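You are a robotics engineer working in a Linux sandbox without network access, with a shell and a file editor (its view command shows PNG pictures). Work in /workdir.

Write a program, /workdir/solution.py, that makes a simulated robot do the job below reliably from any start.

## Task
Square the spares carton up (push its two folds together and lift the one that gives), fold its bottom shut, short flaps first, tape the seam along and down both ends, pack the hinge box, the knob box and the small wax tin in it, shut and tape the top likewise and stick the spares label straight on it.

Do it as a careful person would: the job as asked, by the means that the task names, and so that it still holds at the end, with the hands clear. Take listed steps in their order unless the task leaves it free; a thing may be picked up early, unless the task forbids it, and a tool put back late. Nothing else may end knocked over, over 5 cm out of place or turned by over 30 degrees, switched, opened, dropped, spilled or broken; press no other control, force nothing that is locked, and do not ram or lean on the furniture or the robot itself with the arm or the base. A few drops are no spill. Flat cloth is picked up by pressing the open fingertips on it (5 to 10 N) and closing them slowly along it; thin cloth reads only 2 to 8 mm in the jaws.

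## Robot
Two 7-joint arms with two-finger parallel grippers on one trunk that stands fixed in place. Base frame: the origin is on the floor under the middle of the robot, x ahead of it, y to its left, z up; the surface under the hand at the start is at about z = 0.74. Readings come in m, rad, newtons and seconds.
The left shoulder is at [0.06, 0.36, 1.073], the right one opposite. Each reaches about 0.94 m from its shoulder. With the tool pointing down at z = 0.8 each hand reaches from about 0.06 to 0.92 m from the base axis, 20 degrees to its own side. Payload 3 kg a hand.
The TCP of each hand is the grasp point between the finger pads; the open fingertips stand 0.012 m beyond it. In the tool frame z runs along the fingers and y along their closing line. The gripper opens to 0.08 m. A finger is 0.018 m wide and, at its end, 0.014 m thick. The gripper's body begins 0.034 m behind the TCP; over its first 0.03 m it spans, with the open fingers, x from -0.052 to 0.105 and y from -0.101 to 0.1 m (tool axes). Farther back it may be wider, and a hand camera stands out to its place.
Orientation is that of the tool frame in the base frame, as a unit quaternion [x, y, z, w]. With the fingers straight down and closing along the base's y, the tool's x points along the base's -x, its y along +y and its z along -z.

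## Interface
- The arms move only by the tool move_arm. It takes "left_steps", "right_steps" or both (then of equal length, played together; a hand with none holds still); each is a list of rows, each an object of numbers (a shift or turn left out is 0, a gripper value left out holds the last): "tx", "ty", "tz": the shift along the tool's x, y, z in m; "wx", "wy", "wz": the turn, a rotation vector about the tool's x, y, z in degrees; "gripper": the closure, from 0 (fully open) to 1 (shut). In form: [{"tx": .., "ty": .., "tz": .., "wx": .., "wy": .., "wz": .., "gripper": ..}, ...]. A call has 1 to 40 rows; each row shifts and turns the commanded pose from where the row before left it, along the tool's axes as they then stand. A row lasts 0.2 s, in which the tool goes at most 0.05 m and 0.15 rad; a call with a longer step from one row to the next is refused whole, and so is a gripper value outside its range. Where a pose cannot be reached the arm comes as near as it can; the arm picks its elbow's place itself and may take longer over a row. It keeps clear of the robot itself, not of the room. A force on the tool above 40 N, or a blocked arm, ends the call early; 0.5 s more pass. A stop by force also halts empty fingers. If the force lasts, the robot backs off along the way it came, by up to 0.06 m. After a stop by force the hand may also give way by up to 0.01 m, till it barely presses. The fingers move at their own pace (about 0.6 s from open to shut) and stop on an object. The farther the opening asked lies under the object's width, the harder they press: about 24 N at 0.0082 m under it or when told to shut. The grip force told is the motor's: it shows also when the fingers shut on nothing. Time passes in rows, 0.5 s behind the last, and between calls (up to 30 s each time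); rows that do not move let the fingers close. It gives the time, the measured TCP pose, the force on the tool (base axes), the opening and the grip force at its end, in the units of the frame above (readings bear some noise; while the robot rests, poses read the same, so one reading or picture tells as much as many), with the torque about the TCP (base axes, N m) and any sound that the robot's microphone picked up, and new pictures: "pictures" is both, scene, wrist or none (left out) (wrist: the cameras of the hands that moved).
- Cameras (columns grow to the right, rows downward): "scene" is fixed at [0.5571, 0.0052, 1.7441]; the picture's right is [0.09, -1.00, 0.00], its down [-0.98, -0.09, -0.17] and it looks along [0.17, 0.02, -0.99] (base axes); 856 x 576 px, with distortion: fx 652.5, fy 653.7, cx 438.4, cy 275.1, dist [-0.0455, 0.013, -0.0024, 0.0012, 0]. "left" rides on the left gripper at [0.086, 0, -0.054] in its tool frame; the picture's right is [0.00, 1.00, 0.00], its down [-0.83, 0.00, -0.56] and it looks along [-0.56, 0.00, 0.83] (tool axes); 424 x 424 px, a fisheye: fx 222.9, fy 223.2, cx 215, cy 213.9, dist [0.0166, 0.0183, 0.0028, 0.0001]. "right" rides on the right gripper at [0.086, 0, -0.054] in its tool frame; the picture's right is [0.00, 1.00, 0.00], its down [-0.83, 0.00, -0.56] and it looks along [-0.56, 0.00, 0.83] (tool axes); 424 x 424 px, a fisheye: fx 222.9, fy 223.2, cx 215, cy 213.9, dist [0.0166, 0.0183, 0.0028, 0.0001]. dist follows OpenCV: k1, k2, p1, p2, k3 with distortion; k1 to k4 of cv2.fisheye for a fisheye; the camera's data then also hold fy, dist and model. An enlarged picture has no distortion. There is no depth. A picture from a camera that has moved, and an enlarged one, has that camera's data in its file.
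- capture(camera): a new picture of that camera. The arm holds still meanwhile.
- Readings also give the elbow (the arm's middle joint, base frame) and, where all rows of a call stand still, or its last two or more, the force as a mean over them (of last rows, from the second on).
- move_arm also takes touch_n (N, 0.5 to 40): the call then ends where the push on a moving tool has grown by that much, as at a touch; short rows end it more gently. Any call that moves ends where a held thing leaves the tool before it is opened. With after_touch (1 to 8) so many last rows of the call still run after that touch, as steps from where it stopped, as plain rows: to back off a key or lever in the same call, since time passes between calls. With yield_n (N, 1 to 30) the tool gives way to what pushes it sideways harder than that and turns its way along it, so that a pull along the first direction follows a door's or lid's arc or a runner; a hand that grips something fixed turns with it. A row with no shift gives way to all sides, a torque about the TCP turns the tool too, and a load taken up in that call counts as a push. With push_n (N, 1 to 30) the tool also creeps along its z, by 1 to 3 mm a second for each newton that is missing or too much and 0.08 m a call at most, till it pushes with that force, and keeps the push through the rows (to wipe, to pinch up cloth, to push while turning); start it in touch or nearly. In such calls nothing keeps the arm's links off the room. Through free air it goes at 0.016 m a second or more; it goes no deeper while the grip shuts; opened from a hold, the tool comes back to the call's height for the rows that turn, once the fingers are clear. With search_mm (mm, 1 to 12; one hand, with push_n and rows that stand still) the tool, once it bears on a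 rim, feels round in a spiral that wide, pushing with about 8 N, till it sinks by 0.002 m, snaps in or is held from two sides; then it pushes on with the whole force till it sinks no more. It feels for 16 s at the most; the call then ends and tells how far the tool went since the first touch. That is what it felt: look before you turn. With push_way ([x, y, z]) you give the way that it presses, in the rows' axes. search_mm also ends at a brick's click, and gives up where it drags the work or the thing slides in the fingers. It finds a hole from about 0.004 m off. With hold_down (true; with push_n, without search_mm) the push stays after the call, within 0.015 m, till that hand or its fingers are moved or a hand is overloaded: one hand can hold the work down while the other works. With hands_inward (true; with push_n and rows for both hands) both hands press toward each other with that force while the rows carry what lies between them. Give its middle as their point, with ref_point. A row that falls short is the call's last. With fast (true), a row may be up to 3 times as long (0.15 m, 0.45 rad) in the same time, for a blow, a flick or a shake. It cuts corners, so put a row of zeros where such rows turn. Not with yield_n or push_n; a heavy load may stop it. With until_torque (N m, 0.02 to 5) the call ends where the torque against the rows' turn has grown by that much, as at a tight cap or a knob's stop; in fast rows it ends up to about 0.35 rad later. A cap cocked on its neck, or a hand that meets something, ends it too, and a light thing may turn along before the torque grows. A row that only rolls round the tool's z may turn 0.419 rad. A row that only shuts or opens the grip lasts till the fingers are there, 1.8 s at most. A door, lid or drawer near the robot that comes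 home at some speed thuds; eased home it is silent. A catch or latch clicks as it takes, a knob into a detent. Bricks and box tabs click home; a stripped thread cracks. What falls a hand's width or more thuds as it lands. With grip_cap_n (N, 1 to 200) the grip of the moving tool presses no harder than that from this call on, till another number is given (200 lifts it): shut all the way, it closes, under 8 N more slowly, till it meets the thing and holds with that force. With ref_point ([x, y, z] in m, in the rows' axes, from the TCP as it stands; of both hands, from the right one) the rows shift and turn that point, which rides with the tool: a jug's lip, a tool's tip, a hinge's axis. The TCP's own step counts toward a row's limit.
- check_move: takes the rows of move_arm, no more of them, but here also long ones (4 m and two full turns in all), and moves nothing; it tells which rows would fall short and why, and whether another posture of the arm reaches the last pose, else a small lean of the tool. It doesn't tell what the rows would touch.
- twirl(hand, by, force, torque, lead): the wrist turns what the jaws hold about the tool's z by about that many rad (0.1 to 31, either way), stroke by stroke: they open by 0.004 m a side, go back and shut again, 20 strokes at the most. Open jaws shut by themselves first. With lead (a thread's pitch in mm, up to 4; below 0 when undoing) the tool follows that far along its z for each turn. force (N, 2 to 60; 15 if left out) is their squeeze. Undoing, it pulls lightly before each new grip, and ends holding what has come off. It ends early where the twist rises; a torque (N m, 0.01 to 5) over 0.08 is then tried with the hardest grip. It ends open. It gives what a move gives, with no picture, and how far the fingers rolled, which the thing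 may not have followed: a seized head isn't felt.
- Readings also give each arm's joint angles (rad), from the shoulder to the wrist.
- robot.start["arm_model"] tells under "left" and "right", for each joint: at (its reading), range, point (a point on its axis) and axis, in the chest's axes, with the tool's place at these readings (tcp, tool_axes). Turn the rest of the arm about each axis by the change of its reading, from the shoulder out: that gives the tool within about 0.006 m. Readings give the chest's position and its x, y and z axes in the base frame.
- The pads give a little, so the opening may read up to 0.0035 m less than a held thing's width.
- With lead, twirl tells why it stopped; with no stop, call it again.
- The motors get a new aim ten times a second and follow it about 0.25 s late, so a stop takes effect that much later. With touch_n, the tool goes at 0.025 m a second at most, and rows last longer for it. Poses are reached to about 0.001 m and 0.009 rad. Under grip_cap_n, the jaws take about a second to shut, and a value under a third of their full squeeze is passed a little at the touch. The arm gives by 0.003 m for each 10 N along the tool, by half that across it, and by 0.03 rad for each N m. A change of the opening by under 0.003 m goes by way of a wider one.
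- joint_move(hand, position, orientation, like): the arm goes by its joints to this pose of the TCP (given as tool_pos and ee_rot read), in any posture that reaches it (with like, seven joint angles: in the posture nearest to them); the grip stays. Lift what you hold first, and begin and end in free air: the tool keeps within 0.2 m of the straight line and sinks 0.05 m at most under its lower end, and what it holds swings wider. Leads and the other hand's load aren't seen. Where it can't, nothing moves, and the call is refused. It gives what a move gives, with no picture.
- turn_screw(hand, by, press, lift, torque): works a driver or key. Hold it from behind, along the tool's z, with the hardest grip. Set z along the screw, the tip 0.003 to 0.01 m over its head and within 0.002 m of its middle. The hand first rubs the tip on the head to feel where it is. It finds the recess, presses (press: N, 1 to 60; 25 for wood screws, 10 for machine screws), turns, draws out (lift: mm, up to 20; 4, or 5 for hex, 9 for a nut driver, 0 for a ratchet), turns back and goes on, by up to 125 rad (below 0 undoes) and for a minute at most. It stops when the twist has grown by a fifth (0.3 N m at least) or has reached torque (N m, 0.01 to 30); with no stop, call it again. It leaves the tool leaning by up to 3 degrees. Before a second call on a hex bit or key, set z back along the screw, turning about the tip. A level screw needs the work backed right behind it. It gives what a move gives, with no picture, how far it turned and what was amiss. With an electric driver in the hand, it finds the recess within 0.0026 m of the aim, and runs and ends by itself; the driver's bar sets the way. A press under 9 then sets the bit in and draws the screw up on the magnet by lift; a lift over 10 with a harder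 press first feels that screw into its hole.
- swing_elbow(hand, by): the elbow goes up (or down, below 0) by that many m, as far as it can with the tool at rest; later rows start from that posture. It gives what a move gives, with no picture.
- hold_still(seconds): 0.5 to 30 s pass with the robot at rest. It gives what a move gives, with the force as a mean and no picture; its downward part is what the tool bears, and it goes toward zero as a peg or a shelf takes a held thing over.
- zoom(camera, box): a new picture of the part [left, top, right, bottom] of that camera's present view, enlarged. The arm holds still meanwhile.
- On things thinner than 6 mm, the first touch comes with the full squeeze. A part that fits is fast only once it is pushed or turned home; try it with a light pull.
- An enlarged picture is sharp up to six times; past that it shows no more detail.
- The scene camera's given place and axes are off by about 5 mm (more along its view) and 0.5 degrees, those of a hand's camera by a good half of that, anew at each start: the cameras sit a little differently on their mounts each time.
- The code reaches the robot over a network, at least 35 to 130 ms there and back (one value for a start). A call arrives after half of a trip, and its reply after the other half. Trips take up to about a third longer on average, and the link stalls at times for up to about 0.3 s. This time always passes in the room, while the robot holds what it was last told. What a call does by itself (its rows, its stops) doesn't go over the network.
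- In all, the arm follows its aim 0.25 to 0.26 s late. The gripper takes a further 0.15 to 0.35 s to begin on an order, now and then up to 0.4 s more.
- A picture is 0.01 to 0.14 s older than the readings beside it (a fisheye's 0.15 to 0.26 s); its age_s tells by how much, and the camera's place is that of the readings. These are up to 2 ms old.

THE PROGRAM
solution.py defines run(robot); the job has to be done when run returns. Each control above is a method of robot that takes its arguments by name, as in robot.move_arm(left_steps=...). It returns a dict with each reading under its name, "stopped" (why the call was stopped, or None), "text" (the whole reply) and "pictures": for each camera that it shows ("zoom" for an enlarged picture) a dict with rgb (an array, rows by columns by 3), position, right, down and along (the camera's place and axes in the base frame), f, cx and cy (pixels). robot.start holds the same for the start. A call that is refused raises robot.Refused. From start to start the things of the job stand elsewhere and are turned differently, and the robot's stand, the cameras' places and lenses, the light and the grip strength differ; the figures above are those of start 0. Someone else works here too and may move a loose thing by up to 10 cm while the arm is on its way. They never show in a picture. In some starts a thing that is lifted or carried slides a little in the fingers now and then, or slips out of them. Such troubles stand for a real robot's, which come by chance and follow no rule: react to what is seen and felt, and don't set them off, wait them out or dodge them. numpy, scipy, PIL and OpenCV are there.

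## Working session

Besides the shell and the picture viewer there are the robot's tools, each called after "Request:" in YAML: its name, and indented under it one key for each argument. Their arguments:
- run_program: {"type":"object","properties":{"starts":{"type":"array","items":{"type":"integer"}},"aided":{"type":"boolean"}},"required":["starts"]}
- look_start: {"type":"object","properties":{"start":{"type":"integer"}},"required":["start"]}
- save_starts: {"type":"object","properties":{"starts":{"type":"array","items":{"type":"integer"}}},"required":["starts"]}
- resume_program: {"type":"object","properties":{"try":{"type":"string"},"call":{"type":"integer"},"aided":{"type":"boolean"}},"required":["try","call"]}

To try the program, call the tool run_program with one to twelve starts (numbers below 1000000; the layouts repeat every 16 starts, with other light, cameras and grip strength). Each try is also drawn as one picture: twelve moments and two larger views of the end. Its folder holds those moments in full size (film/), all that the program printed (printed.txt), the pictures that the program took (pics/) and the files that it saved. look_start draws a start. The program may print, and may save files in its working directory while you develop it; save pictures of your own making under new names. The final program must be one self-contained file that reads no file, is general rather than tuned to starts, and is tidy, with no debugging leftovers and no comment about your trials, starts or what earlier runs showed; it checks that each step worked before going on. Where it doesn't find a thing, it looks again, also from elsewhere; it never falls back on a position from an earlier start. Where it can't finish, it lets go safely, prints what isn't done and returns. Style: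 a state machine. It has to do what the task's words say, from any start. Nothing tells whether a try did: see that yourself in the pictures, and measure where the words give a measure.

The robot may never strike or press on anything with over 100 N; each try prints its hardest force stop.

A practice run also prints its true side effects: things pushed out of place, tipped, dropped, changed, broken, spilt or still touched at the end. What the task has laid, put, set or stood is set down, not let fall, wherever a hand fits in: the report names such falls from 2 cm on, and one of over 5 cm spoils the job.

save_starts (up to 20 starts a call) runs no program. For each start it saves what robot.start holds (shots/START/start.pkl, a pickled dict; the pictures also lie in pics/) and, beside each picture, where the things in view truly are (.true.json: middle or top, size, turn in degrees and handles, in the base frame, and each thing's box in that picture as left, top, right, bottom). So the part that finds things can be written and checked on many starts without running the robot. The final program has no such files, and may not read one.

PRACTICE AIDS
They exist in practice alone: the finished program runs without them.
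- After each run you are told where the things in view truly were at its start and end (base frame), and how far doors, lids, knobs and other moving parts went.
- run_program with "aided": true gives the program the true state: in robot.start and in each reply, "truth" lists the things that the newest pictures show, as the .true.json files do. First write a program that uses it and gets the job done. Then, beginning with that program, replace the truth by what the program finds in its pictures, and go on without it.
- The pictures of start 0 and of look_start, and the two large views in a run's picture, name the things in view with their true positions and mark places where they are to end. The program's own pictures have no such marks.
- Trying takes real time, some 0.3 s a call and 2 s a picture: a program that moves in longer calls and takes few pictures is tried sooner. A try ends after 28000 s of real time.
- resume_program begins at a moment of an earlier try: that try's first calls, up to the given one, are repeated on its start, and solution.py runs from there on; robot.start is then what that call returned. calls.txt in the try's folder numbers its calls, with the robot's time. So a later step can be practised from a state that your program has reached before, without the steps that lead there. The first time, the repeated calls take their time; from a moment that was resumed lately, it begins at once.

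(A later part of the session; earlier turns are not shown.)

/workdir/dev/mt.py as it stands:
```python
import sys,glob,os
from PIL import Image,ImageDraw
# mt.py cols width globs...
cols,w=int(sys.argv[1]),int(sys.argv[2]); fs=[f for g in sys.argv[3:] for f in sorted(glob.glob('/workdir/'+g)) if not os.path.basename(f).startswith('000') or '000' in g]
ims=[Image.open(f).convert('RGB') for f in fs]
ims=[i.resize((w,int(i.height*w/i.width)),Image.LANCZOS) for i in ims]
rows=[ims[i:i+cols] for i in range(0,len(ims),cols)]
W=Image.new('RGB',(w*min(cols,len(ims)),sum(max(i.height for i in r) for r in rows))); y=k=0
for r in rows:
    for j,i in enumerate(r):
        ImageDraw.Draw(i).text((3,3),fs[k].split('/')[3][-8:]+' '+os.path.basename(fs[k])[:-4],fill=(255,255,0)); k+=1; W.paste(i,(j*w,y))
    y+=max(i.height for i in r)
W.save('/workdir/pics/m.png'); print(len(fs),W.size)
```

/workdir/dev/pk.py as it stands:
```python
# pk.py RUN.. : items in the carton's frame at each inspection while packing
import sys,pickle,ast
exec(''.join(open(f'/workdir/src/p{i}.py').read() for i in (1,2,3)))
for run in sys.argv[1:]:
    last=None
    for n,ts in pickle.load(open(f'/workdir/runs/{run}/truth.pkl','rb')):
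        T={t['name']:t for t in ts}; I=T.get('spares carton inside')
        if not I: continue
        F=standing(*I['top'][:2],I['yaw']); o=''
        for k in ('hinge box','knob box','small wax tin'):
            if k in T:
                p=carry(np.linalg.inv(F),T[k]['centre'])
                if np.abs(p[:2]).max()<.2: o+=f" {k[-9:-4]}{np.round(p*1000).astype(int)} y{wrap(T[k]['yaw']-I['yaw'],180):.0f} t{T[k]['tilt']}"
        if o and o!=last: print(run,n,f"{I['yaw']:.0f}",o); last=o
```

```bash
cd /workdir; python3 dev/lg.py 058_start285 270 325 | cut -c1-220; ls runs/058_start285/pics | tail -12; python3 dev/lb.py '058_*'; for r in 256 273 287 288 293 294 295 296 297 298; do python3 dev/pk.py 058_start$r | tail -1; done
```

```text
270 t667 push:261<hold_down:1280<hold_shut:1273 L[.608 -.051 .859] f[-3.7 5.2 17.6] w30.8 [left_still pressing with: 17]
STATE fetch_gun after call 270 t667 upright
271 t671 views<close_in:822<pick_up:891 R[.676 -.519 .889] f[-.3 0. -.5] w80.3 [left_still pressing with: 17]
fit red [.66 -.482 90.972 .74] score .81 from [.662 -.483 89.549]
273 t674 pick_up:893<fetch_gun:1358<logged:1713 R[.678 -.518 .804] f[.6 1. .6] w44.1 [left_still pressing with: 17]
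274 t676 pick_up:894<fetch_gun:1358<logged:1713 R[.676 -.519 .769] f[-.5 .8 .5] w44.1 [left_still pressing with: 17]
275 t678 grip<pick_up:896<fetch_gun:1358 R[.676 -.519 .769] f[.6 1.1 3.2] w21.7 g39 [left_still pressing with: 17]
276 t680 pick_up:901<fetch_gun:1358<logged:1713 R[.676 -.519 .829] f[.3 -.3 -3.7] w21.7 [left_still pressing with: 17]
277 t682 fetch_gun:1360<logged:1713 R[.661 -.499 .982] f[-.3 -.2 1.] w.0 HEARD thud STOP row 10 (right hand): the held thing left the tool; the commanded pose is now the measured [left_still pressing 
SETBACK fetch_gun: Setback('the arm stopped in row 10 (right hand): the held thing left the tool; the commanded pose is now the measured one')
278 t684 let_go:761 R[.661 -.499 1.07] f[.5 -.5 0.] w.0 [left_still pressing with: 17]
279 t688 let_go:761 L[.61 -.05 1.061] f[-.5 -.2 .2] w30.9
STATE take_stock after call 279 t688 upright
280 t691 views<table_views<find:809 L[.607 .26 1.127] f[-1.7 -.7 -.7] w30.9 R[.61 -.261 1.127] f[-.5 -.4 .4] w.0
fit red [.736 -.46 133.49 .74] score .94 from [.734 -.457 130.]
fit red [.885 -.573 312.61 .74] score .52 from [.872 -.569 310.]
STATE return_gun after call 281 t692 upright
282 t695 stand_by:1029<return_gun:1349<logged:1713 L[.55 .279 1.099] f[-.5 .4 .1] w30.9 R[.549 -.379 1.1] f[-.5 1.1 .3] w.0
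283 t696 lift_elbow:243<stand_by:1033<return_gun:1349 JM [.2 -.2 0. 2.2 -.1 1.1 -.7] -> [.2 -.2 -.1 2.2 -0. 1.1 -.7]
284 t700 views<close_in:822<pick_up:891 R[.774 -.476 .903] f[-.2 -.3 -.9] w79.5
fit red [.731 -.459 133.539 .74] score .83 from [.736 -.46 133.49]
286 t703 pick_up:893<return_gun:1350<logged:1713 R[.77 -.476 .827] f[-1.6 -.7 14.4] w43.2
287 t704 pick_up:894<return_gun:1350<logged:1713 R[.77 -.475 .827] f[.9 -.5 4.] w43.6 TOUCH 2 (
SETBACK return_gun: Setback('the fingers came down on something by the tape gun')
288 t708 let_go:761 R[.77 -.472 1.068] f[.3 -.2 .3] w43.6
289 t709 let_go:761 L[.55 .279 1.099] f[.6 .8 -.3] w30.9
STATE take_stock after call 289 t709 upright
290 t713 views<table_views<find:809 L[.609 .259 1.128] f[.3 -.7 -.2] w30.9 R[.609 -.26 1.129] f[.9 -.1 .3] w43.6
fit red [.736 -.461 133.454 .74] score .94 from [.731 -.459 133.539]
STATE return_gun after call 291 t714 upright
292 t717 stand_by:1029<return_gun:1349<logged:1713 L[.55 .281 1.099] f[.1 .5 .6] w30.9 R[.549 -.38 1.099] f[-.1 .8 .2] w43.6
293 t721 views<close_in:822<pick_up:891 R[.773 -.477 .902] f[.8 .2 -.3] w79.5
fit red [.731 -.459 133.411 .74] score .83 from [.736 -.461 133.454]
295 t724 pick_up:893<return_gun:1350<logged:1713 R[.768 -.474 .827] f[-6.6 .6 15.5] w42.8
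296 t725 pick_up:894<return_gun:1350<logged:1713 R[.768 -.474 .827] f[-.3 -1.2 2.8] w43.5 TOUCH 2 (
SETBACK return_gun: Setback('the fingers came down on something by the tape gun')
297 t728 let_go:761 R[.771 -.472 1.07] f[-.6 .4 -.1] w43.6
298 t729 let_go:761 L[.551 .28 1.099] f[.3 0. -.3] w30.9
STATE take_stock after call 298 t729 upright
299 t734 views<table_views<find:809 L[.609 .26 1.128] f[.7 .1 .2] w30.9 R[.608 -.259 1.128] f[-.6 .7 -.7] w43.6
fit red [.736 -.46 133.417 .74] score .92 from [.731 -.459 133.411]
STATE return_gun after call 300 t735 upright
301 t738 stand_by:1029<return_gun:1349<logged:1713 L[.55 .28 1.099] f[.9 .2 0.] w30.9 R[.551 -.38 1.1] f[-.9 -.2 .1] w43.6
302 t739 lift_elbow:243<stand_by:1033<return_gun:1349 JM [-0. -.2 0. 2.2 -.1 1.1 -.9] -> [0. -.2 -.1 2.2 -0. 1.1 -.9]
303 t743 views<close_in:822<pick_up:891 R[.772 -.475 .904] f[-1.3 .8 .5] w79.6
fit red [.732 -.459 133.47 .74] score .76 from [.736 -.46 133.417]
305 t746 pick_up:893<return_gun:1350<logged:1713 R[.768 -.475 .827] f[-.7 .2 1.1] w43.6 STOP row 6 (right hand): the force on the tool passed its limit at 40 N (the readings are from
SETBACK return_gun: Setback('the arm stopped in row 6 (right hand): the force on the tool passed its limit at 40 N (the readings are from after the stop); the commanded pose is now the measured one')
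306 t749 let_go:761 R[.769 -.475 1.069] f[.3 -.2 -1.3] w43.6
307 t750 let_go:761 L[.55 .28 1.1] f[.2 .1 .1] w30.9
STATE take_stock after call 307 t750 upright
308 t755 views<table_views<find:809 L[.61 .26 1.128] f[.1 .2 .2] w30.9 R[.61 -.261 1.129] f[.8 -.8 -.5] w43.6
fit red [.736 -.46 133.431 .74] score .94 from [.732 -.459 133.47]
STATE return_gun after call 309 t756 upright
310 t758 stand_by:1029<return_gun:1349<logged:1713 L[.549 .28 1.099] f[0. -.2 -.9] w30.9 R[.549 -.379 1.1] f[.6 -.7 -.2] w43.6
311 t763 views<close_in:822<pick_up:891 R[.772 -.475 .903] f[1.1 .3 .9] w79.6
fit red [.732 -.459 133.458 .74] score .78 from [.736 -.46 133.431]
313 t766 pick_up:893<return_gun:1350<logged:1713 R[.77 -.475 .827] f[-6.7 .5 15.9] w43.2
314 t767 pick_up:894<return_gun:1350<logged:1713 R[.77 -.474 .827] f[-1.3 1.1 3.3] w43.5 TOUCH 2 (
SETBACK return_gun: Setback('the fingers came down on something by the tape gun')
315 t770 let_go:761 R[.772 -.471 1.069] f[.6 .5 -.1] w43.5
316 t771 let_go:761 L[.549 .279 1.099] f[-.6 .6 -.2] w30.9
STATE take_stock after call 316 t771 upright
317 t776 views<table_views<find:809 L[.609 .261 1.127] f[-.6 -.1 .5] w30.9 R[.608 -.26 1.129] f[-.5 .4 .3] w43.5
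fit red [.736 -.46 133.431 .74] score .92 from [.732 -.459 133.458]
STATE return_gun after call 318 t777 upright
319 t779 stand_by:1029<return_gun:1349<logged:1713 L[.55 .279 1.099] f[-1.2 .7 .1] w30.9 R[.551 -.38 1.1] f[1.5 -1. .4] w43.5
320 t780 lift_elbow:243<stand_by:1033<return_gun:1349 JM [-0. -.2 0. 2.2 -.1 1.1 -.9] -> [-0. -.2 -0. 2.2 -0. 1.1 -.9]
321 t785 views<close_in:822<pick_up:891 R[.772 -.475 .903] f[.2 .1 .6] w79.8
fit red [.732 -.459 133.414 .74] score .79 from [.736 -.46 133.431]
323 t788 pick_up:893<return_gun:1350<logged:1713 R[.77 -.474 .827] f[-4.5 -.1 14.5] w43.2
324 t789 pick_up:894<return_gun:1350<logged:1713 R[.771 -.473 .827] f[-.7 .3 2.5] w43.4 TOUCH 2 (
SETBACK return_gun: Setback('the fingers came down on something by the tape gun')
325 t792 let_go:761 R[.77 -.473 1.069] f[.1 -.7 .8] w43.4

359_left.json
359_left.png
359_right.json
359_right.png
362_right.json
362_right.png
368_left.json
368_left.png
368_right.json
368_right.png
372_right.json
372_right.png
058_start256 vis err [-0.2 -1. ] -0.0  inhand[-0.4  5.5 54.3] t67  end[ -6. -39. 105.] y0 z[0.845, 0.845]
058_start273 vis err [1.9 1.1] -0.4  inhand[ 1.9  5.5 54.8] t67  end[  0. -40. 105.] y0 z[0.845, 0.845]
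058_start287 vis err [1. 2.] -0.3  inhand[ 1.   5.9 58.1] t67  end[ -2. -38. 105.] y0 z[0.845, 0.845]
058_start288 vis err [0. 0.] -0.1  inhand[ 1.4  5.5 59.2] t67  end[  3.3 -42.1 105. ] y0 z[0.845, 0.845]
058_start293 vis err [-0. -0.] 0.3  inhand[ 0.9  5.4 56.8] t67  end[  0. -42. 105.] y0 z[0.845, 0.845]
058_start294 vis err [ 1.  -0.3] 0.0  inhand[-1.7  5.  59.1] t67  end[  2. -38. 105.] y0 z[0.845, 0.845]
058_start295 vis err [0.1 2.2] -0.1  inhand[ 2.2  5.2 48.1] t67  end[-10. -43. 105.] y0 z[0.845, 0.845]
058_start296 vis err [-1.9 -1.1] 0.5  inhand[-3.1  5.1 62. ] t67  end[  3. -39. 105.] y0 z[0.845, 0.845]
058_start297 vis err [-1.  0.] -0.0  inhand[ 0.3  5.3 57.4] t67  end[ -0.7 -39.  105. ] y0 z[0.845, 0.845]
058_start298 vis err [0.3 1. ] 0.4  inhand[ 1.4  4.9 55.1] t67  end[ -1.3 -41.  105. ] y1 z[0.845, 0.845]
058_start256 388 -180  hinge[77 25 22] y89 t0 knob[ 1 22 21] y89 t0 l wax[ 0 21 56] y69 t0
058_start273 428 180  hinge[83 20 22] y89 t0 knob[ 1 21 21] y89 t0 l wax[-4 21 56] y-8 t0
058_start287 434 180  hinge[84 24 22] y89 t0 knob[-1 22 21] y-90 t0 l wax[ 2 21 56] y-8 t0
058_start288 383 -179  hinge[81 26 22] y87 t0 knob[-2 23 21] y86 t0 l wax[ 0 29 56] y61 t0
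058_start293 376 -180  hinge[82 21 22] y-90 t0 knob[-1 23 21] y-89 t0 l wax[ 0 23 56] y-57 t0
058_start294 398 180  hinge[85 23 22] y89 t0 knob[-1 20 21] y-90 t0 l wax[ 0 23 56] y27 t0
058_start295 342 180  hinge[81 26 22] y89 t0 knob[ 0 24 21] y89 t0 l wax[ 6 18 56] y38 t0
058_start296 361 -180  hinge[85 26 22] y89 t0 knob[ 3 26 21] y89 t0 l wax[ 2 25 56] y24 t0
058_start297 385 -179  hinge[78 28 22] y89 t0 knob[ 0 24 21] y89 t0 l wax[ 1 24 56] y38 t0
058_start298 419 179  hinge[85 23 22] y-90 t0 knob[ 2 22 23] y89 t4 l wax[ 4 20 58] y-83 t4
```

```bash
cd /workdir; cat src/p2.py
```

```text
# ---------------------------------------------------------------------------------------------- sight

# Each colour has a measure of the logarithms of red, green and blue, about 1 on it and 0 around it, that tells
# it apart in any light, and weights for the plain values, which put its edges in the right place.
COLOURS = {
    "card": (lambda r, g, b: (r - b + 0.3) / 0.75, (1, 0, -1)),
    "shaded card": (lambda r, g, b: (r - b + 0.35) / 0.6 + np.clip(5 - b, 0, 1) / 2, (1, 0, -1)),
    "green": (lambda r, g, b: (g - 0.7 * r - 0.3 * b - 0.3 * np.maximum(r - b, 0)) / 0.35, (-1.5, 1, -0.3)),
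    "blue": (lambda r, g, b: (1.5 * b - r / 2 - g - 0.1) / 0.7, (-1, -0.7, 1)),
    "yellow": (lambda r, g, b: np.minimum((g - r / 2 - b / 2) / 0.35, (r - b + 0.2) / 0.8), (0.5, 0.5, -1)),
    "red": (lambda r, g, b: (r / 2 + b / 2 - g) / 0.4, (0.7, -1, 0.3)),
    "white": (lambda r, g, b: (r - np.log(70)) / 0.9 - 2 * np.maximum(np.abs(r - b) - 0.3, 0), (1, 0, 0)),
    "white on card": (lambda r, g, b: (b - np.log(90)) / 0.8, (0, 0, 1)),
}


class View:
    """One picture of a hand's camera. `mount` corrects the camera's stated place (a shift and a turn)."""

    def __init__(self, hand, picture, mount, width):
        self.hand, self.mount, self.picture = hand, mount, picture
        self.position = np.array(picture["position"])
        self.axes = np.column_stack([unit(picture[axis]) for axis in ("right", "down", "along")])
        self.centre = np.array([picture["cx"], picture["cy"]]) - 0.5
        self.rgb = np.asarray(picture["rgb"], np.float32)
        self.gap = picture["f"] * np.arctan(width / 0.22) - 10
        self.maps = {}

    def colour(self, name):
        if name not in self.maps:
            measure, weights = COLOURS[name]
            likeness = np.clip(measure(*np.log(np.moveaxis(self.rgb, 2, 0) + 6)), -0.2, 1.3)
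            self.maps[name] = np.dstack([likeness, self.rgb @ weights]).astype(np.float32)
        return self.maps[name]

    def pixels(self, points, mount=None):
        mount = self.mount if mount is None else mount
        rays = (points - self.position) @ self.axes
        x, y, z = np.moveaxis(rays + mount[:3] + np.cross(mount[3:], rays), -1, 0)
        radius = np.hypot(x, y) + 1e-12
        angle = np.arctan2(radius, z)
        scale = angle * np.polyval([*self.picture["dist"][::-1], 1], angle ** 2) / radius
        return self.centre + np.stack([self.picture["f"] * scale * x, self.picture["fy"] * scale * y], -1)

    def shows(self, pixels):
        """Which pixels lie in the picture and clear of the camera's own hand."""
        right, low = np.moveaxis(pixels - self.centre, -1, 0)
        framed = (np.abs(right) < 203) & (low > -208) & (np.hypot(right, low) < 235)
        return framed & ((low < 48) | ((low < 115) & (np.abs(right) < self.gap)))

    def read(self, colour, pixels):
        """A colour's likeness and its plain weighted value at a grid of pixels."""
        grid = pixels.astype(np.float32)
        values = cv2.remap(self.colour(colour), grid, None, cv2.INTER_LINEAR, borderMode=cv2.BORDER_REPLICATE)
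        return np.moveaxis(values, 2, 0)

    def warmth(self, points):
        """How much redder than blue a grid of points looks."""
        rgb = cv2.remap(self.rgb, self.pixels(points).astype(np.float32), None, cv2.INTER_LINEAR) + 6
        return np.log(rgb[..., 0] / rgb[..., 2])

    def outline(self, solids):
        """Spots along the outline of some convex solids: two corners each and the share of the way between."""
        corners = np.concatenate(solids)
        rays = (corners - self.position) @ axes(corners.mean(0) - self.position, self.axes[:, 0])
        flat = (self.picture["f"] * rays[:, :2] / np.maximum(rays[:, 2:], 0.02)).astype(np.float32)
        ends = np.cumsum([0] + [len(solid) for solid in solids])
        hulls = [low + cv2.convexHull(flat[low:high], returnPoints=False).ravel() for low, high in zip(ends, ends[1:])]
        first = np.concatenate(hulls)
        second = np.concatenate([np.roll(hull, -1) for hull in hulls])
        sides = flat[second] - flat[first]
        lengths = np.linalg.norm(sides, axis=1) + 1e-6
        outward = np.column_stack([sides[:, 1], -sides[:, 0]]) / lengths[:, None]
        along = np.interp(np.arange(1, lengths.sum(), 3), np.cumsum([0, *lengths]), range(len(first) + 1))
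        side, share = along.astype(int), along % 1
        beside = flat[first[side]] + share[:, None] * sides[side] + 2.5 * outward[side]
        beyond = beside @ outward.T - np.sum(flat[first] * outward, 1)
        free = np.maximum.reduceat(beyond, np.cumsum([0] + [len(hull) for hull in hulls[:-1]]), 1).min(1) > 0
        return first[side[free]], second[side[free]], share[free, None]

    def match(self, colour, solids, reach):
        """Looks for the colour's edge within `reach` pixels of each spot of the solids' outline."""
        first, second, share = self.outline(solids)
        corners = np.concatenate(solids)
        spots = corners[first] + share * (corners[second] - corners[first])
        pixels = self.pixels(spots)
        ahead = self.pixels(spots + 0.01 * (corners[second] - corners[first])) - pixels
        normals = np.column_stack([ahead[:, 1], -ahead[:, 0]]) / (np.linalg.norm(ahead, axis=1)[:, None] + 1e-9)
        offsets = np.arange(-reach - 1, reach + 2)
        lines = self.read(colour, pixels[:, None] + np.arange(-reach - 4, reach + 5)[:, None] * normals[:, None])
        means = (lines[..., :-2] + lines[..., 1:-1] + lines[..., 2:]) / 3
        inside, (drop, steps) = means[0, :, :-4], means[..., :-4] - means[..., 4:]
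        merit = (inside > 0.4) * np.clip(drop, 0, 0.5) * np.sqrt(np.maximum(steps, 0))
        peaks = (steps[:, 1:-1] >= steps[:, :-2]) & (steps[:, 1:-1] > steps[:, 2:])
        merit = merit[:, 1:-1] * peaks * np.exp(-0.5 * (offsets[1:-1] / reach) ** 2)
        row, top = np.arange(len(merit)), 1 + np.argmax(merit, 1)
        before, peak, after = (steps[row, top + k] for k in (-1, 0, 1))
        offset = offsets[top] + np.clip((after - before) / (2 * np.maximum(2 * peak - before - after, 1e-3)), -1, 1)
        edges = pixels + offset[:, None] * normals
        shown = self.shows(pixels)
        found = shown & self.shows(edges) & (merit.max(1) > 0) & (drop[row, top] > 0.15) & (peak > 12)
        return Match(first[found], second[found], share[found], edges[found], normals[found], shown.sum(), len(shown))


@dataclass
class Match:
    """Edges found in a picture for spots on an outline, and how many spots were in sight, of how many."""
    first: np.ndarray
    second: np.ndarray
    share: np.ndarray
    edges: np.ndarray
    normals: np.ndarray
    shown: int
    spots: int

    def misses(self, view, corners, mount):
        spots = corners[self.first] + self.share * (corners[self.second] - corners[self.first])
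        return np.sum((view.pixels(spots, mount) - self.edges) * self.normals, 1)


def fit(views, colour, model, guess, spread, reaches=(10, 6, 4, 3), aligning=False):
    """Adjusts the numbers of a model (numbers -> convex solids) till its outline lies on the colour's edges.

    `spread` says how far each number may be from the guess. When aligning, six more numbers for each hand
    follow the model's own: its camera's mount. Returns the numbers and the share of the outline that fits.
    """
    guess, spread = np.array(guess, float), np.array(spread, float)
    own = len(guess) - 12 * aligning

    def misses(numbers):
        corners = np.concatenate(model(numbers[:own]))
        mounts = dict(zip(SIDE, numbers[own:].reshape(-1, 6)))
        return np.concatenate([match.misses(view, corners, mounts.get(view.hand))
                               for view, match in zip(views, matches)])

    numbers = guess.copy()
    for reach in reaches:
        matches = [view.match(colour, model(numbers[:own]), reach) for view in views]
        miss = misses(numbers)
        slopes = np.column_stack([(misses(numbers + nudge) - miss) * 100 for nudge in np.diag(spread / 100)])
        change = np.zeros(len(guess))
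        for scale in reach * np.array([1, 0.5, 0.3, 0.2]):
            weights = 0.3 / (1 + ((miss + slopes @ change) / scale) ** 2) ** 2
            change = -np.linalg.solve(slopes.T * weights @ slopes + np.eye(len(guess)),
                                      slopes.T * weights @ miss + (numbers - guess) / spread)
        numbers += change * spread
    shown = max(sum(match.shown for match in matches), 0.8 * min(match.spots for match in matches), 1)
    return numbers, np.sum(np.abs(misses(numbers)) < 1.5) / shown


def best(fits):
    return max(fits, key=lambda result: result[1])


def block(xs, ys, zs):
    return np.array(list(product(xs, ys, zs)), float)


def drum(x, y, radius, zs):
    return np.array([[x + radius * cos(angle), y + radius * sin(angle), z] for angle in range(0, 360, 15) for z in zs])


@dataclass(frozen=True, eq=False)
class Thing:
    """Something that lies level, known by the solids in it that have one colour (`in_shade`: if its sides are dark)."""
    name: str
    colour: str
    solids: tuple
    yaws: range
    size: tuple = ()
    in_shade: tuple = ()

    def model(self, place, shaded=False):
        frame = standing(*place)
        return [carry(frame, solid) for solid in (self.in_shade if shaded else self.solids)]

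    def gap(self, place, points):
        """How far points lie from the thing's footprint, seen from above."""
        local = (np.asarray(points)[..., :2] - place[:2]) @ rot(Z, place[2])[:2, :2]
        return np.linalg.norm(np.maximum(np.abs(local) - np.array(self.size[:2]) / 2, 0), axis=-1)

    def rim(self, place, length=0.0, width=0.0):
        """Points round the footprint, made longer and wider by so much."""
        spots = block((-0.5, 0, 0.5), (-0.5, 0, 0.5), [0]) * np.add(self.size, (length, width, 0))
        return carry(standing(*place), spots)

    def fit(self, views, place):
        """The place near this one that best fits the views, and how well it fits."""
        models = [partial(self.model, shaded=shaded) for shaded in {False, bool(self.in_shade)}]
        return best(fit(views, self.colour, model, place, [0.02, 0.02, 10, 0.0001], (8, 5, 3, 3)) for model in models)

    def search(self, views):
        """The best place (x, y, yaw, z) anywhere on the table, and how well it fits."""
        return best(self.fit(views, place) for view in views for place in self.candidates(view))

    def candidates(self, view):
        """The places where a stencil of the thing best fits the view, spread out as a map of the table."""
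        corners = np.concatenate(self.solids)
        radius = np.linalg.norm(corners[:, :2], axis=1).max()
        cell = max(0.003, radius / 35)
        xs, ys = np.meshgrid(np.arange(0.36, 1.15, cell), np.arange(-0.8, 0.8, cell))
        pixels = view.pixels(np.stack([xs, ys, np.full_like(xs, TABLE + corners[:, 2].max())], -1))
        chart = np.where(view.shows(pixels), view.read(self.colour, pixels)[0], np.float32(0.3))
        half = int(radius / cell) + 4
        responses = []
        for yaw in self.yaws:
            stencil = np.zeros((2 * half + 1,) * 2, np.float32)
            for solid in self.solids:
                cells = np.rint((solid @ rot(Z, yaw).T)[:, :2] / cell + half).astype(np.int32)
                cv2.fillConvexPoly(stencil, cv2.convexHull(cells), 1)
            border = cv2.dilate(stencil, np.ones((5, 5))) - stencil
            responses.append(cv2.filter2D(chart, -1, stencil / stencil.sum() - border / border.sum()))
        response, turned = np.where(xs > 0.5, np.max(responses, 0), -1), np.argmax(responses, 0)
        for _ in range(2):
            top = np.unravel_index(np.argmax(response), response.shape)
            yield np.array([xs[top], ys[top], self.yaws[turned[top]], TABLE])
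            response[np.hypot(xs - xs[top], ys - ys[top]) < radius] = -1


def printed_box(name, colour, length, width, height):
    """A small box, known by the coloured patch on its lid."""
    patch = block((-0.4 * length, 0.4 * length), (-0.35 * width, 0.35 * width), [height])
    return Thing(name, colour, (patch,), range(0, 180, 15), (length, width, height))


HINGES = printed_box("hinge box", "green", 0.1, 0.048, 0.03)
KNOBS = printed_box("knob box", "blue", 0.085, 0.052, 0.036)
TIN = Thing("small wax tin", "yellow", (drum(0, 0, 0.028, (0.002, 0.034)),), range(1), (0.056, 0.056, 0.034),
            in_shade=(drum(0, 0, 0.028, [0.033]),))
ITEMS = (HINGES, KNOBS, TIN)
GUN = Thing("tape gun", "red", (block((-0.1535, -0.03), (-0.026, -0.006), (0.018, 0.04)),
                                drum(0.037, 0.009, 0.037, [0.052])), range(0, 360, 10))
FEEDER_HEIGHT = 0.075
LABEL = Thing("spares label", "white", (block((-0.038, 0.038), (-0.057, 0.057), [FEEDER_HEIGHT]),), range(-170, 0, 10))
FLAT = Thing("flat carton", "card", (block((-0.1285, 0.1285), (0.03, 0.191), (0.004, 0.009)),
                                     block((-0.1315, 0.1315), (-0.191, 0.03), (0.008, 0.0125))),
             range(-60, 61, 6), (0.262, 0.38, 0.0125))

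# The opened carton: inside half sizes, board and flaps. Its frame has x along the seam and the front wall at -y.
HALF_LENGTH, HALF_WIDTH, BOARD, FLAP = 0.11, 0.08, 0.0035, 0.08


@dataclass(frozen=True)
class Carton:
    """The opened carton: `lying` on its front wall, standing `inverted` on its top flaps, or `upright`.

    `shear` is the angle at its corners. The flaps that are uppermost (when lying, those toward the robot)
    are at 0 in line with their walls and at 90 when shut; `ends` are the short ones at -x and +x.
    """
    posture: str
    x: float
    y: float
    yaw: float
    shear: float = 90
    front: float = 0
    back: float = 0
    ends: tuple = (0, 0)

    @property
    def frame(self):
        level = standing(self.x, self.y, self.yaw)
        if self.posture != "lying":
            return level
        return level @ pose([0.131, 0, BOARD + HALF_WIDTH * sin(self.shear)], axes(-X, -Y))

    @property
    def long_hinge(self):
        return 0.103 if self.posture == "upright" else 0.182

    @property
    def short_hinge(self):
        return self.long_hinge - 0.0035

    @property
    def top(self):
        return self.long_hinge + BOARD / 2

    def is_under(self, point):
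        return np.all(np.abs(carry(np.linalg.inv(self.frame), point)[:2]) < [HALF_LENGTH, HALF_WIDTH])

    def numbers(self):
        return [self.x, self.y, self.yaw, self.shear, self.front, self.back, *self.ends]

    def adjusted(self, numbers):
        return Carton(self.posture, *numbers[:6], tuple(numbers[6:]))

    def solids(self):
        across = np.array([cos(self.shear), sin(self.shear), 0])
        plates = [(-HALF_WIDTH * across, X, HALF_LENGTH, self.long_hinge, self.front),
                  (HALF_WIDTH * across, -X, HALF_LENGTH, self.long_hinge, self.back),
                  (-HALF_LENGTH * X, -across, HALF_WIDTH, self.short_hinge, self.ends[0]),
                  (HALF_LENGTH * X, across, HALF_WIDTH, self.short_hinge, self.ends[1])]
        solids = []
        for middle, along, half, hinge, fold in plates:
            out = np.cross(along, Z)
            wall = block((-half - 0.002, half + 0.002), (0, BOARD), (self.long_hinge - hinge, hinge))
            flap = block((0.002 - half, half - 0.002), (-BOARD / 2, BOARD / 2), (0, FLAP)) @ rot(X, fold).T
            solids += [middle + solid @ [along, out, Z] for solid in (wall, flap + [0, BOARD / 2, hinge])]
        if self.posture == "upright":
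            solids.append(block((-HALF_LENGTH, HALF_LENGTH), (-HALF_WIDTH, HALF_WIDTH), (0, 0.007)))
        frame = self.frame
        return [carry(frame, solid) for solid in solids]

    def fit(self, views):
        """The carton that best fits the views, starting from this one, and how well it fits.

        The views tell little about an upright front flap, so one that has not been folded is taken as straight.
        """
        front, slack = (-2.5, 0.5) if abs(self.front) < 10 else (self.front, 12)
        numbers, score = fit(views, "shaded card", lambda numbers: self.adjusted(numbers).solids(),
                             replace(self, front=front).numbers(), [0.03, 0.03, 10, 8, slack, 12, 10, 10],
                             (18, 14, 10, 7, 5, 3, 3))
        return self.adjusted(numbers), score

    def taped(self, views):
        """The share of the seam that has tape across it, which is of a warmer colour than the board beside it."""
        spots = carry(self.frame, block(np.linspace(-0.1, 0.1, 41), (-0.055, -0.008, 0.008, 0.055), [self.top]))
        warmth = np.mean([view.warmth(spots.reshape(-1, 4, 3)) for view in views], 0)
        return np.mean(warmth[:, 1:3].min(1) > np.median(warmth[:, ::3]) + 0.25)
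```

```bash
cd /workdir; ls runs/058_start299/film runs/058_start299/pics | tail -40; python3 dev/lg.py 058_start299 105 135 | cut -c1-200; python3 dev/mt.py 2 700 runs/058_start299/film/$(ls runs/058_start299/film | tail -1) runs/058_start285/film/$(ls runs/058_start285/film | tail -1)
```

```text
142_left.json
142_left.png
142_right.json
142_right.png
147_left.json
147_left.png
147_right.json
147_right.png
149_left.json
149_left.png
149_right.json
149_right.png
151_left.json
151_left.png
151_right.json
151_right.png
156_left.json
156_left.png
156_right.json
156_right.png
158_left.json
158_left.png
158_right.json
158_right.png
160_left.json
160_left.png
160_right.json
160_right.png
165_left.json
165_left.png
165_right.json
165_right.png
167_left.json
167_left.png
167_right.json
167_right.png
169_left.json
169_left.png
169_right.json
169_right.png
SETBACK take_stock: Setback('the tape gun is not to be seen')
106 t251 let_go:761 R[.67 -.13 1.126] f[.4 -.1 .1] w.0 g14
107 t251 let_go:761 L[.669 .13 1.128] f[.3 .6 0.] w31.4
STATE take_stock after call 107 t251 inverted
108 t253 views<table_views<find:809 L[.61 .259 1.127] f[-.5 .9 .1] w31.4 R[.609 -.261 1.128] f[.6 -.3 -1.] w.0
110 t257 views<table_views<find:809 L[.68 .375 1.127] f[.2 -.8 -.4] w31.4 R[.679 -.373 1.127] f[-.1 .7 .4] w.0
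112 t260 views<table_views<find:809 L[.669 .13 1.126] f[1. 0. .6] w31.4 R[.669 -.13 1.128] f[.1 -.5 .7] w.0
SETBACK take_stock: Setback('the tape gun is not to be seen')
114 t263 let_go:761 R[.669 -.13 1.128] f[.4 -.2 -.1] w.0 g15
115 t264 let_go:761 L[.669 .13 1.126] f[-.4 .1 0.] w31.4
STATE take_stock after call 115 t264 inverted
116 t266 views<table_views<find:809 L[.609 .26 1.128] f[.4 .8 .2] w31.4 R[.609 -.26 1.127] f[0. -.2 .4] w.0
118 t269 views<table_views<find:809 L[.679 .373 1.128] f[-.5 .7 -.5] w31.4 R[.68 -.374 1.127] f[-.4 -.4 -.3] w.0
120 t273 views<table_views<find:809 L[.67 .13 1.127] f[.9 -.5 .9] w31.4 R[.67 -.13 1.127] f[.3 0. .1] w.0
SETBACK take_stock: Setback('the tape gun is not to be seen')
122 t275 let_go:761 R[.67 -.13 1.127] f[.1 -.3 -.4] w.0 g14
123 t276 let_go:761 L[.671 .13 1.127] f[.7 0. 1.1] w31.4
STATE take_stock after call 123 t276 inverted
124 t278 views<table_views<find:809 L[.609 .26 1.128] f[0. .1 .7] w31.4 R[.61 -.261 1.127] f[.4 .5 .1] w.0
126 t281 views<table_views<find:809 L[.679 .374 1.127] f[.4 1.1 1.] w31.4 R[.68 -.373 1.128] f[.4 .2 -.6] w.0
128 t285 views<table_views<find:809 L[.668 .129 1.127] f[.6 -.5 -.1] w31.4 R[.671 -.13 1.127] f[-.3 -.3 .3] w.0
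SETBACK take_stock: Setback('the tape gun is not to be seen')
130 t288 let_go:761 R[.671 -.131 1.127] f[-.6 .5 -.1] w.0 g14
131 t288 let_go:761 L[.668 .13 1.127] f[-.4 .7 -.3] w31.4
STATE take_stock after call 131 t288 inverted
132 t290 views<table_views<find:809 L[.611 .26 1.127] f[-.2 -.1 .1] w31.4 R[.611 -.261 1.129] f[.5 .5 -.4] w.0
134 t294 views<table_views<find:809 L[.679 .374 1.128] f[.6 .3 -.7] w31.4 R[.68 -.373 1.127] f[1. .1 -.5] w.0

2 (1400, 437)
```

View /workdir/pics/m.png

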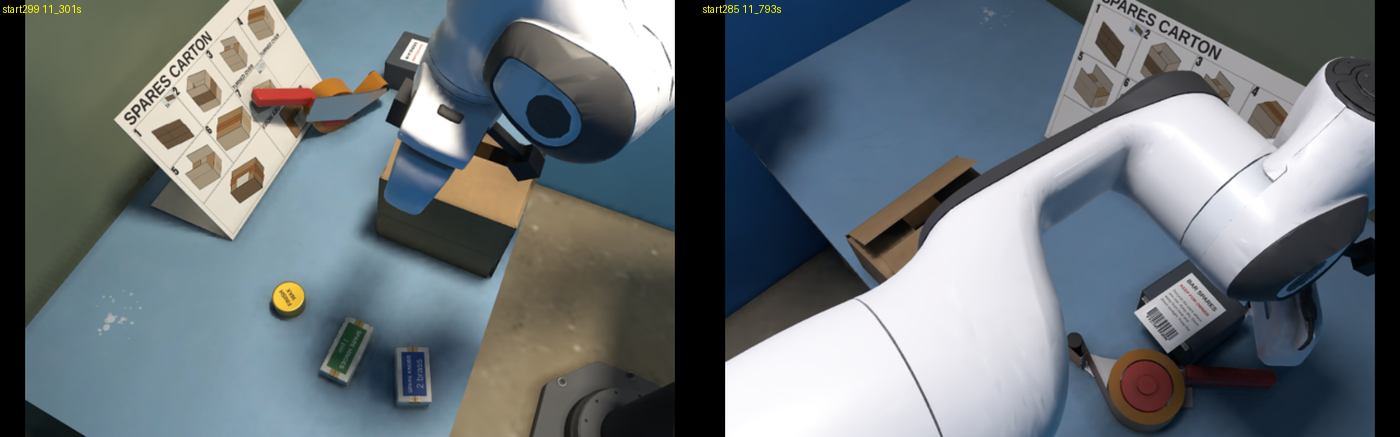

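```bash
cd /workdir; python3 dev/lg.py 058_start273 0 95 | cut -c1-190 | grep -v "stand_by\|lift_elbow\|let_go" | head -150
```

```text
STATE survey after call 0 t0
1 t2 views<table_views<find:809 L[.61 .26 1.128] f[-.6 .5 .1] w80.0 R[.609 -.261 1.129] f[-.2 .2 0.] w80.1
fit card [.721 -.188 17.934 .74] score .91 from [.718 -.177 18.]
fit card [.721 -.188 17.932 .74] score .91 from [.724 -.19 18.]
fit red [.669 -.536 65.263 .74] score .94 from [.667 -.533 60.]
fit red [.623 -.714 246.276 .74] score .87 from [.622 -.702 250.]
fit white [.888 -.467 -94.03 .74] score 1.00 from [.888 -.467 -90.]
fit green [.745 .159 118.402 .74] score .70 from [.744 .16 120.]
fit green [.745 .159 118.44 .74] score .70 from [.747 .169 120.]
fit blue [.578 .07 4.096 .74] score .87 from [.579 .07 0.]
fit blue [.578 .07 4.12 .74] score .87 from [.576 .073 0.]
fit yellow [.901 .134 .351 .74] score .64 from [.897 .133 0.]
fit yellow [.899 .132 -.033 .74] score .67 from [.897 .133 0.]
fit yellow [.9 .134 .438 .74] score .66 from [.87 .142 0.]
fit yellow [.901 .134 .339 .74] score .64 from [.903 .136 0.]
fit yellow [.899 .132 -.06 .74] score .64 from [.903 .136 0.]
fit yellow [.901 .133 .246 .74] score .66 from [.879 .115 0.]
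fit yellow [.898 .131 .132 .74] score .61 from [.879 .115 0.]
3 t10 views<survey:994<logged:1713 L[.731 .016 1.132] f[.4 .4 .2] w80.0 R[.734 -.391 1.132] f[-.8 .3 -.5] w80.1
5 t16 views<survey:994<logged:1713 L[.636 -.039 1.088] f[.1 .4 .4] w80.0 R[.633 -.339 1.088] f[.3 .9 1.2] w80.1
fit card [.72 -.188 17.36 .74 -.001 .001 .001 -.001] score .81 from [.721 -.188 17.934]
STATE clear_space after call 6 t17
9 t26 views<close_in:822<pick_up:891 L[.58 .069 .894] f[-.3 0. .2] w80.0
fit blue [.572 .067 5.606 .74] score 1.00 from [.578 .07 4.096]
11 t29 pick_up:893<logged:1713 L[.571 .068 .805] f[.1 .2 -.1] w73.9
12 t31 pick_up:894<logged:1713 L[.572 .067 .773] f[-.1 .1 -.5] w73.9
13 t33 grip<pick_up:896 L[.572 .067 .773] f[.6 -.6 -.9] w51.7 g21
14 t35 pick_up:901<logged:1713 L[.573 .066 .831] f[.4 -.2 -.4] w51.7
15 t38 set_down:918<logged:1713 L[.593 .254 .799] f[-.4 .4 -1.8] w51.7
16 t40 feel:251<set_down:919 L[.595 .255 .773] f[.6 .3 .8] w51.7 TOUCH 3 (
17 t41 feel:251<set_down:919 L[.595 .255 .773] f[.7 1.2 .6] w51.7 g21 TOUCH 1 (
18 t42 grip<release:912<set_down:920 L[.595 .255 .773] f[-.8 -.2 -.1] w68.0
19 t44 set_down:922<logged:1713 L[.595 .258 .862] f[.3 -.1 .2] w68.0
STATE clear_space after call 19 t44
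21 t52 views<close_in:822<pick_up:891 L[.744 .156 .886] f[-.6 -.2 -.3] w79.8
fit green [.745 .156 118.543 .74] score .92 from [.745 .159 118.402]
23 t55 pick_up:893<logged:1713 L[.744 .159 .801] f[-.4 .2 .1] w69.8
24 t57 pick_up:894<logged:1713 L[.745 .156 .768] f[-.5 .7 0.] w69.8
25 t59 grip<pick_up:896 L[.745 .156 .768] f[.1 -.3 .3] w47.9 g21
26 t61 pick_up:901<logged:1713 L[.746 .155 .827] f[.2 -.3 -2.] w47.9
27 t63 set_down:918<logged:1713 L[.745 .255 .792] f[.5 0. -.8] w47.9
28 t65 feel:251<set_down:919 L[.745 .255 .767] f[-.3 -.2 -2.] w47.7 TOUCH 3 (
29 t66 feel:251<set_down:919 L[.745 .255 .767] f[1.1 0. -.5] w47.7 g21 TOUCH 1 (
30 t67 grip<release:912<set_down:920 L[.746 .255 .767] f[.6 -.9 -1.1] w63.7
31 t69 set_down:922<logged:1713 L[.746 .255 .858] f[.4 -.1 -.4] w63.7
STATE clear_space after call 31 t69
33 t78 views<close_in:822<pick_up:891 L[.833 .151 .873] f[1. -.4 .3] w79.9
fit yellow [.9 .133 -.39 .74] score .48 from [.899 .132 -.033]
fit yellow [.9 .132 -.031 .74] score .50 from [.899 .132 -.033]
fit yellow [.9 .132 .124 .74] score .48 from [.897 .133 0.]
fit yellow [.9 .132 -.368 .74] score .50 from [.897 .133 0.]
SETBACK clear_space: Setback('the small wax tin is out of reach')
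STATE take_stock after call 36 t83
37 t90 views<table_views<find:809 L[.61 .261 1.128] f[.5 -.2 .4] w79.9 R[.611 -.26 1.126] f[.3 -.3 .4] w80.1
fit red [.667 -.535 65.072 .74] score .94 from [.669 -.536 65.263]
39 t93 views<inspect:833<sees_tube:1103 L[.631 -.065 1.176] f[0. .2 -.2] w79.9 R[.631 -.369 1.176] f[.4 .2 .3] w80.1
fit shaded card [.719 -.186 17.009 3.021 -2.502 1.752 -1.363 4.335] score .78 from [.66 -.158 17.36]
42 t100 views<table_views<find:809 L[.607 .262 1.13] f[-.6 -.5 .6] w79.9 R[.609 -.261 1.127] f[0. .1 .6] w80.1
fit card [.721 -.188 17.403 .74] score .88 from [.72 -.188 17.36]
fit green [.746 .258 126.492 .74] score .78 from [.745 .255 126.387]
fit blue [.601 .256 24.24 .74] score 1.00 from [.595 .255 24.298]
fit yellow [.901 .135 -.503 .74] score .80 from [.9 .132 -.368]
fit yellow [.899 .134 -.575 .74] score .81 from [.9 .132 -.368]
STATE clear_space after call 43 t101
45 t110 views<close_in:822<pick_up:891 L[.833 .154 .872] f[.3 .4 .4] w79.9
fit yellow [.899 .133 -1.592 .74] score .46 from [.899 .134 -.575]
fit yellow [.899 .133 -1. .74] score .48 from [.897 .133 0.]
SETBACK clear_space: Setback('the small wax tin is out of reach')
STATE take_stock after call 48 t115
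49 t121 views<table_views<find:809 L[.609 .262 1.128] f[.5 -.6 .5] w79.9 R[.61 -.26 1.128] f[-.5 .1 -.2] w80.1
fit red [.667 -.535 64.972 .74] score .93 from [.667 -.535 65.072]
51 t125 views<inspect:833<sees_tube:1103 L[.632 -.07 1.176] f[-.1 .3 -.4] w79.9 R[.631 -.369 1.176] f[1. .6 .9] w80.1
fit shaded card [.719 -.186 17.025 3.008 -2.518 5.517 -.999 5.126] score .78 from [.661 -.158 17.403]
53 t131 views<table_views<find:809 L[.61 .263 1.125] f[.4 -1.3 .6] w79.9 R[.609 -.26 1.129] f[.1 -.1 .5] w80.1
fit card [.721 -.188 17.368 .74] score .88 from [.721 -.188 17.403]
fit green [.746 .258 126.837 .74] score .75 from [.746 .258 126.492]
fit blue [.601 .256 24.157 .74] score .95 from [.601 .256 24.24]
fit yellow [.901 .135 -.636 .74] score .77 from [.899 .133 -1.]
fit yellow [.899 .133 -1.157 .74] score .86 from [.899 .133 -1.]
STATE clear_space after call 54 t132
57 t142 views<close_in:822<pull_nearer:971 L[.822 .154 .876] f[-.3 -.6 0.] w79.9
SETBACK clear_space: Setback('the small wax tin is not where it was')
STATE take_stock after call 60 t147
61 t154 views<table_views<find:809 L[.611 .259 1.126] f[-.1 -.2 .6] w79.9 R[.609 -.258 1.127] f[-.1 -.4 -.1] w80.1
fit red [.667 -.535 65.055 .74] score .96 from [.667 -.535 64.972]
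63 t157 views<inspect:833<sees_tube:1103 L[.637 -.065 1.174] f[.3 .9 -.2] w79.9 R[.634 -.369 1.174] f[-.9 -.2 1.] w80.1
fit shaded card [.719 -.186 17.012 2.95 -2.5 2.598 -1.261 5.042] score .79 from [.661 -.158 17.368]
66 t164 views<table_views<find:809 L[.61 .263 1.127] f[.3 -.3 -.5] w79.9 R[.61 -.26 1.128] f[.3 -.3 .2] w80.1
fit card [.721 -.188 17.302 .74] score .80 from [.721 -.188 17.368]
fit green [.746 .258 126.368 .74] score .78 from [.746 .258 126.837]
fit blue [.602 .256 24.297 .74] score .97 from [.601 .256 24.157]
fit yellow [.901 .135 -.794 .74] score .81 from [.899 .133 -1.157]
fit yellow [.899 .134 -1.281 .74] score .89 from [.899 .133 -1.157]
STATE clear_space after call 67 t165
SETBACK clear_space: Setback('the small wax tin is out of reach')
STATE take_stock after call 70 t169
71 t172 views<table_views<find:809 L[.608 .26 1.128] f[-.2 .3 .6] w79.9 R[.608 -.259 1.127] f[.4 .1 0.] w80.1
fit red [.667 -.535 65.106 .74] score .94 from [.667 -.535 65.055]
73 t176 views<inspect:833<sees_tube:1103 L[.634 -.067 1.172] f[.2 -1.1 1.1] w79.9 R[.632 -.369 1.176] f[.5 .9 .4] w80.1
fit shaded card [.719 -.186 17.035 2.914 -2.494 .772 -1.518 3.893] score .80 from [.661 -.158 17.302]
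75 t181 views<table_views<find:809 L[.611 .26 1.13] f[-1. .4 -.1] w79.9 R[.61 -.259 1.126] f[-.2 0. -.4] w80.1
fit card [.721 -.188 17.334 .74] score .80 from [.721 -.188 17.302]
fit green [.746 .258 126.342 .74] score .78 from [.746 .258 126.368]
fit blue [.602 .256 24.247 .74] score .95 from [.602 .256 24.297]
fit yellow [.901 .135 -1.242 .74] score .79 from [.899 .134 -1.281]
fit yellow [.899 .134 -1.398 .74] score .89 from [.899 .134 -1.281]
STATE clear_space after call 76 t182
78 t191 views<close_in:822<pick_up:891 L[.832 .151 .873] f[-.4 .4 .5] w79.9
fit yellow [.899 .133 -1.255 .74] score .48 from [.899 .134 -1.398]
fit yellow [.899 .133 -1.221 .74] score .48 from [.899 .134 -1.398]
fit yellow [.894 .131 -.48 .74] score .46 from [.894 .133 0.]
fit yellow [.895 .131 -.241 .74] score .48 from [.894 .133 0.]
80 t194 pick_up:893<logged:1713 L[.877 .129 .801] f[-.3 -.1 -.3] w79.9
81 t196 pick_up:894<logged:1713 L[.893 .132 .774] f[.6 -.6 -.2] w79.9
82 t198 grip<pick_up:896 L[.893 .131 .774] f[.3 .2 -.1] w54.7 g21
83 t200 pick_up:901<logged:1713 L[.894 .132 .834] f[-.4 .1 -1.1] w54.7
84 t203 set_down:918<logged:1713 L[.819 .355 .798] f[.2 .5 -1.2] w54.5
85 t205 feel:251<set_down:919 L[.818 .354 .774] f[-.5 -.4 -.3] w54.7 TOUCH 3 (
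86 t206 feel:251<set_down:919 L[.818 .354 .774] f[0. .4 .1] w54.7 g20 TOUCH 1 (
87 t207 grip<release:912<set_down:920 L[.818 .354 .774] f[.5 -.3 .1] w70.7
88 t209 set_down:922<logged:1713 L[.769 .335 .849] f[1.4 .5 .1] w70.7
STATE clear_space after call 88 t209
STATE place_flat after call 88 t209
89 t215 views<look_at_flat:1038<place_flat:1056 L[.688 -.067 1.014] f[.1 -.4 -.8] w70.7 R[.685 -.309 1.013] f[-.6 -.6 .3] w80.1
fit card [.721 -.189 17.137 .74] score .68 from [.721 -.188 17.334]
92 t220 place_flat:1059<logged:1713 L[.682 -.059 .791] f[.1 -.2 .2] w39.8 R[.762 -.317 .794] f[.3 -.8 .4] w40.1
93 t222 place_flat:1060<logged:1713 L[.682 -.06 .762] f[-1.4 1. 6.1] w39.2 R[.761 -.318 .765] f[.9 .1 5.3] w40.1
94 t226 place_flat:1061<logged:1713 L[.645 .083 .761] f[.6 -2.8 6.8] w40.3 R[.648 -.186 .765] f[3.5 -2.2 10.6] w39.8
95 t228 place_flat:1062<logged:1713 L[.643 .085 .789] f[-.5 .6 .5] w39.6 R[.645 -.186 .795] f[.1 -1.2 -.5] w40.0
```

```bash
cd /workdir; ls runs/058_start273/pics | head -40; cat dev/v5.py; cat dev/v1.py | head -60; grep -h "fit yellow" runs/05[018]_*/log.txt | awk '{for(i=1;i<=NF;i++) if($i=="score") print $(i+1)}' | sort | uniq -c | head -30
```

```text
000_left.json
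000_left.png
000_right.json
000_right.png
000_scene.json
000_scene.png
002_left.json
002_left.png
002_right.json
002_right.png
005_left.json
005_left.png
005_right.json
005_right.png
008_left.json
008_left.png
008_right.json
008_right.png
014_left.json
014_left.png
030_left.json
030_left.png
046_left.json
046_left.png
052_left.json
052_left.png
052_right.json
052_right.png
054_left.json
054_left.png
054_right.json
054_right.png
058_left.json
058_left.png
058_right.json
058_right.png
063_left.json
063_left.png
068_left.json
068_left.png
from v1 import *
import re,ast,pickle,os
def shots(run):
    """{call: (views, truth)} of a run"""
    d=f'/workdir/runs/{run}'; rows=[ast.literal_eval(l) for l in open(d+'/states.txt')]
    M=dict(dict((a[1],b) for a,b in rows[-1][2][1])['mounts'][1] and [(a[1],np.array(b[1])) for a,b in dict((a[1],b) for a,b in rows[-1][2][1])['mounts'][1]])
    calls=[(int(m[1]),dict(zip(re.findall(r' ([LR])\[',l),map(float,re.findall(r' w(-?[\d.]+)',l))))) for l in open(d+'/log.txt') if (m:=re.match(r'  (\d+) t\d+ rest:\d+<views',l))]
    fs=sorted({os.path.basename(f)[:-4] for f in glob.glob(d+'/pics/*.png')},key=lambda f:(int(f.split('_')[0]),f)); ks=sorted({int(f.split('_')[0]) for f in fs})[1:]
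    T=dict(pickle.load(open(d+'/truth.pkl','rb'))) if os.path.exists(d+'/truth.pkl') else {}
    return {n:([load(f'{d}/pics/{f}',M,w[f.split('_')[1][0].upper()]/1000) for f in fs if int(f.split('_')[0])==k and 'scene' not in f and f.split('_')[1][0].upper() in w],{t['name'].replace('spares carton ',''):t for t in T.get(n,[])}) for (n,w),k in zip(calls,ks)}
import sys,json,glob,time
exec(open('/workdir/src/p1.py').read()+open('/workdir/src/p2.py').read())
np.set_printoptions(precision=1,suppress=True,linewidth=170)
def load(f,mount=None,width=.08):
    p=json.load(open(f+'.json')); p['rgb']=cv2.imread(f+'.png')[:,:,::-1].copy(); h=f.split('_')[-1]
    return View(h,p,np.zeros(6) if mount is None else mount[h],width)
def err(p,t,per=360): return np.r_[(p[:2]-t[:2])*1000,wrap(p[2]-t[2],per)]
def draw(v,colour,solids,reach=3,s=2,crop=None):
    im=cv2.resize(v.picture['rgb'],None,fx=s,fy=s,interpolation=cv2.INTER_CUBIC); f,g,sh=v.outline(solids); c=np.concatenate(solids)
    px=v.pixels(c[f]+sh*(c[g]-c[f]))
    for p in px: cv2.circle(im,tuple(np.int32((p+.5)*s)),1,(255,0,255),-1)
    for p in v.match(colour,solids,reach).edges: cv2.circle(im,tuple(np.int32((p+.5)*s)),1,(0,255,0),-1)
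    if crop:
        m=np.int32(np.clip((px.min(0)+px.max(0))/2*s-crop/2,0,424*s-crop)); im=im[m[1]:m[1]+crop,m[0]:m[0]+crop]
    return im
def save(ims,cols):
    ims=ims+[0*ims[0]]*(-len(ims)%cols)
    cv2.imwrite('/workdir/pics/m.png',np.vstack([np.hstack(ims[i:i+cols]) for i in range(0,len(ims),cols)])[:,:,::-1])
if __name__=='__main__':
  for d in sorted(glob.glob('/workdir/runs/028*')):
    T=json.load(open(d+'/truth.json')); M={h:np.zeros(6) for h in SIDE}
    V={k:[load(f'{d}/pics/{k:03d}_{h}',M) for h in SIDE] for k in (2,5,8,10,13)}
    i=T['spares carton inside']; c=np.array(i['top'])+rot(Z,i['yaw']+90)@[.045,-.08,0]; ft=np.array([c[0],c[1],i['yaw']+90])
    t0=time.time(); p,s=FLAT.search(V[2]); print(d[-8:],'flat',err(p,ft),'%.2f %.1fs'%(s,time.time()-t0),end=' ')
    n,s=fit(V[2]+V[5]+V[8],'card',FLAT.model,[*p,*[0]*12],[.02,.02,5]+([.002]*3+[.004]*3)*2,(6,4,3,3),True)
    print('cal',err(n,ft),'%.2f'%s,n[3:]*1000)
    for h,m in zip(SIDE,n[3:].reshape(2,6)): M[h][:]=m
    for th,nm,per,more in ((HINGES,'hinge box',180,[(13,0)]),(KNOBS,'knob box',180,[(10,0)]),(TIN,'small wax tin',1e-9,[]),(GUN,'red tape gun',360,[(10,1)]),(LABEL,'spares label',360,[(13,1)])):
        t=np.array([*T[nm]['centre'][:2],T[nm]['yaw']]); t0=time.time(); p,s=th.search(V[2]); o=f'   {nm[:5]} {err(p,t,per)} {s:.2f} {time.time()-t0:.1f}s'
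        for k,j in more: q,s=th.fit([V[k][j]],p); o+=f' near {err(q,t,per)} {s:.2f}'
        print(o)
      6 0.45
     15 0.46
      8 0.47
     18 0.48
      7 0.49
      9 0.50
      6 0.51
     16 0.52
      5 0.53
      6 0.54
      7 0.55
     14 0.56
      9 0.57
      9 0.58
     11 0.59
      5 0.60
     11 0.61
     11 0.62
      9 0.63
     11 0.64
      8 0.65
     18 0.66
      4 0.67
     10 0.68
      3 0.69
      3 0.70
      4 0.71
      5 0.72
      1 0.73
     11 0.74
```

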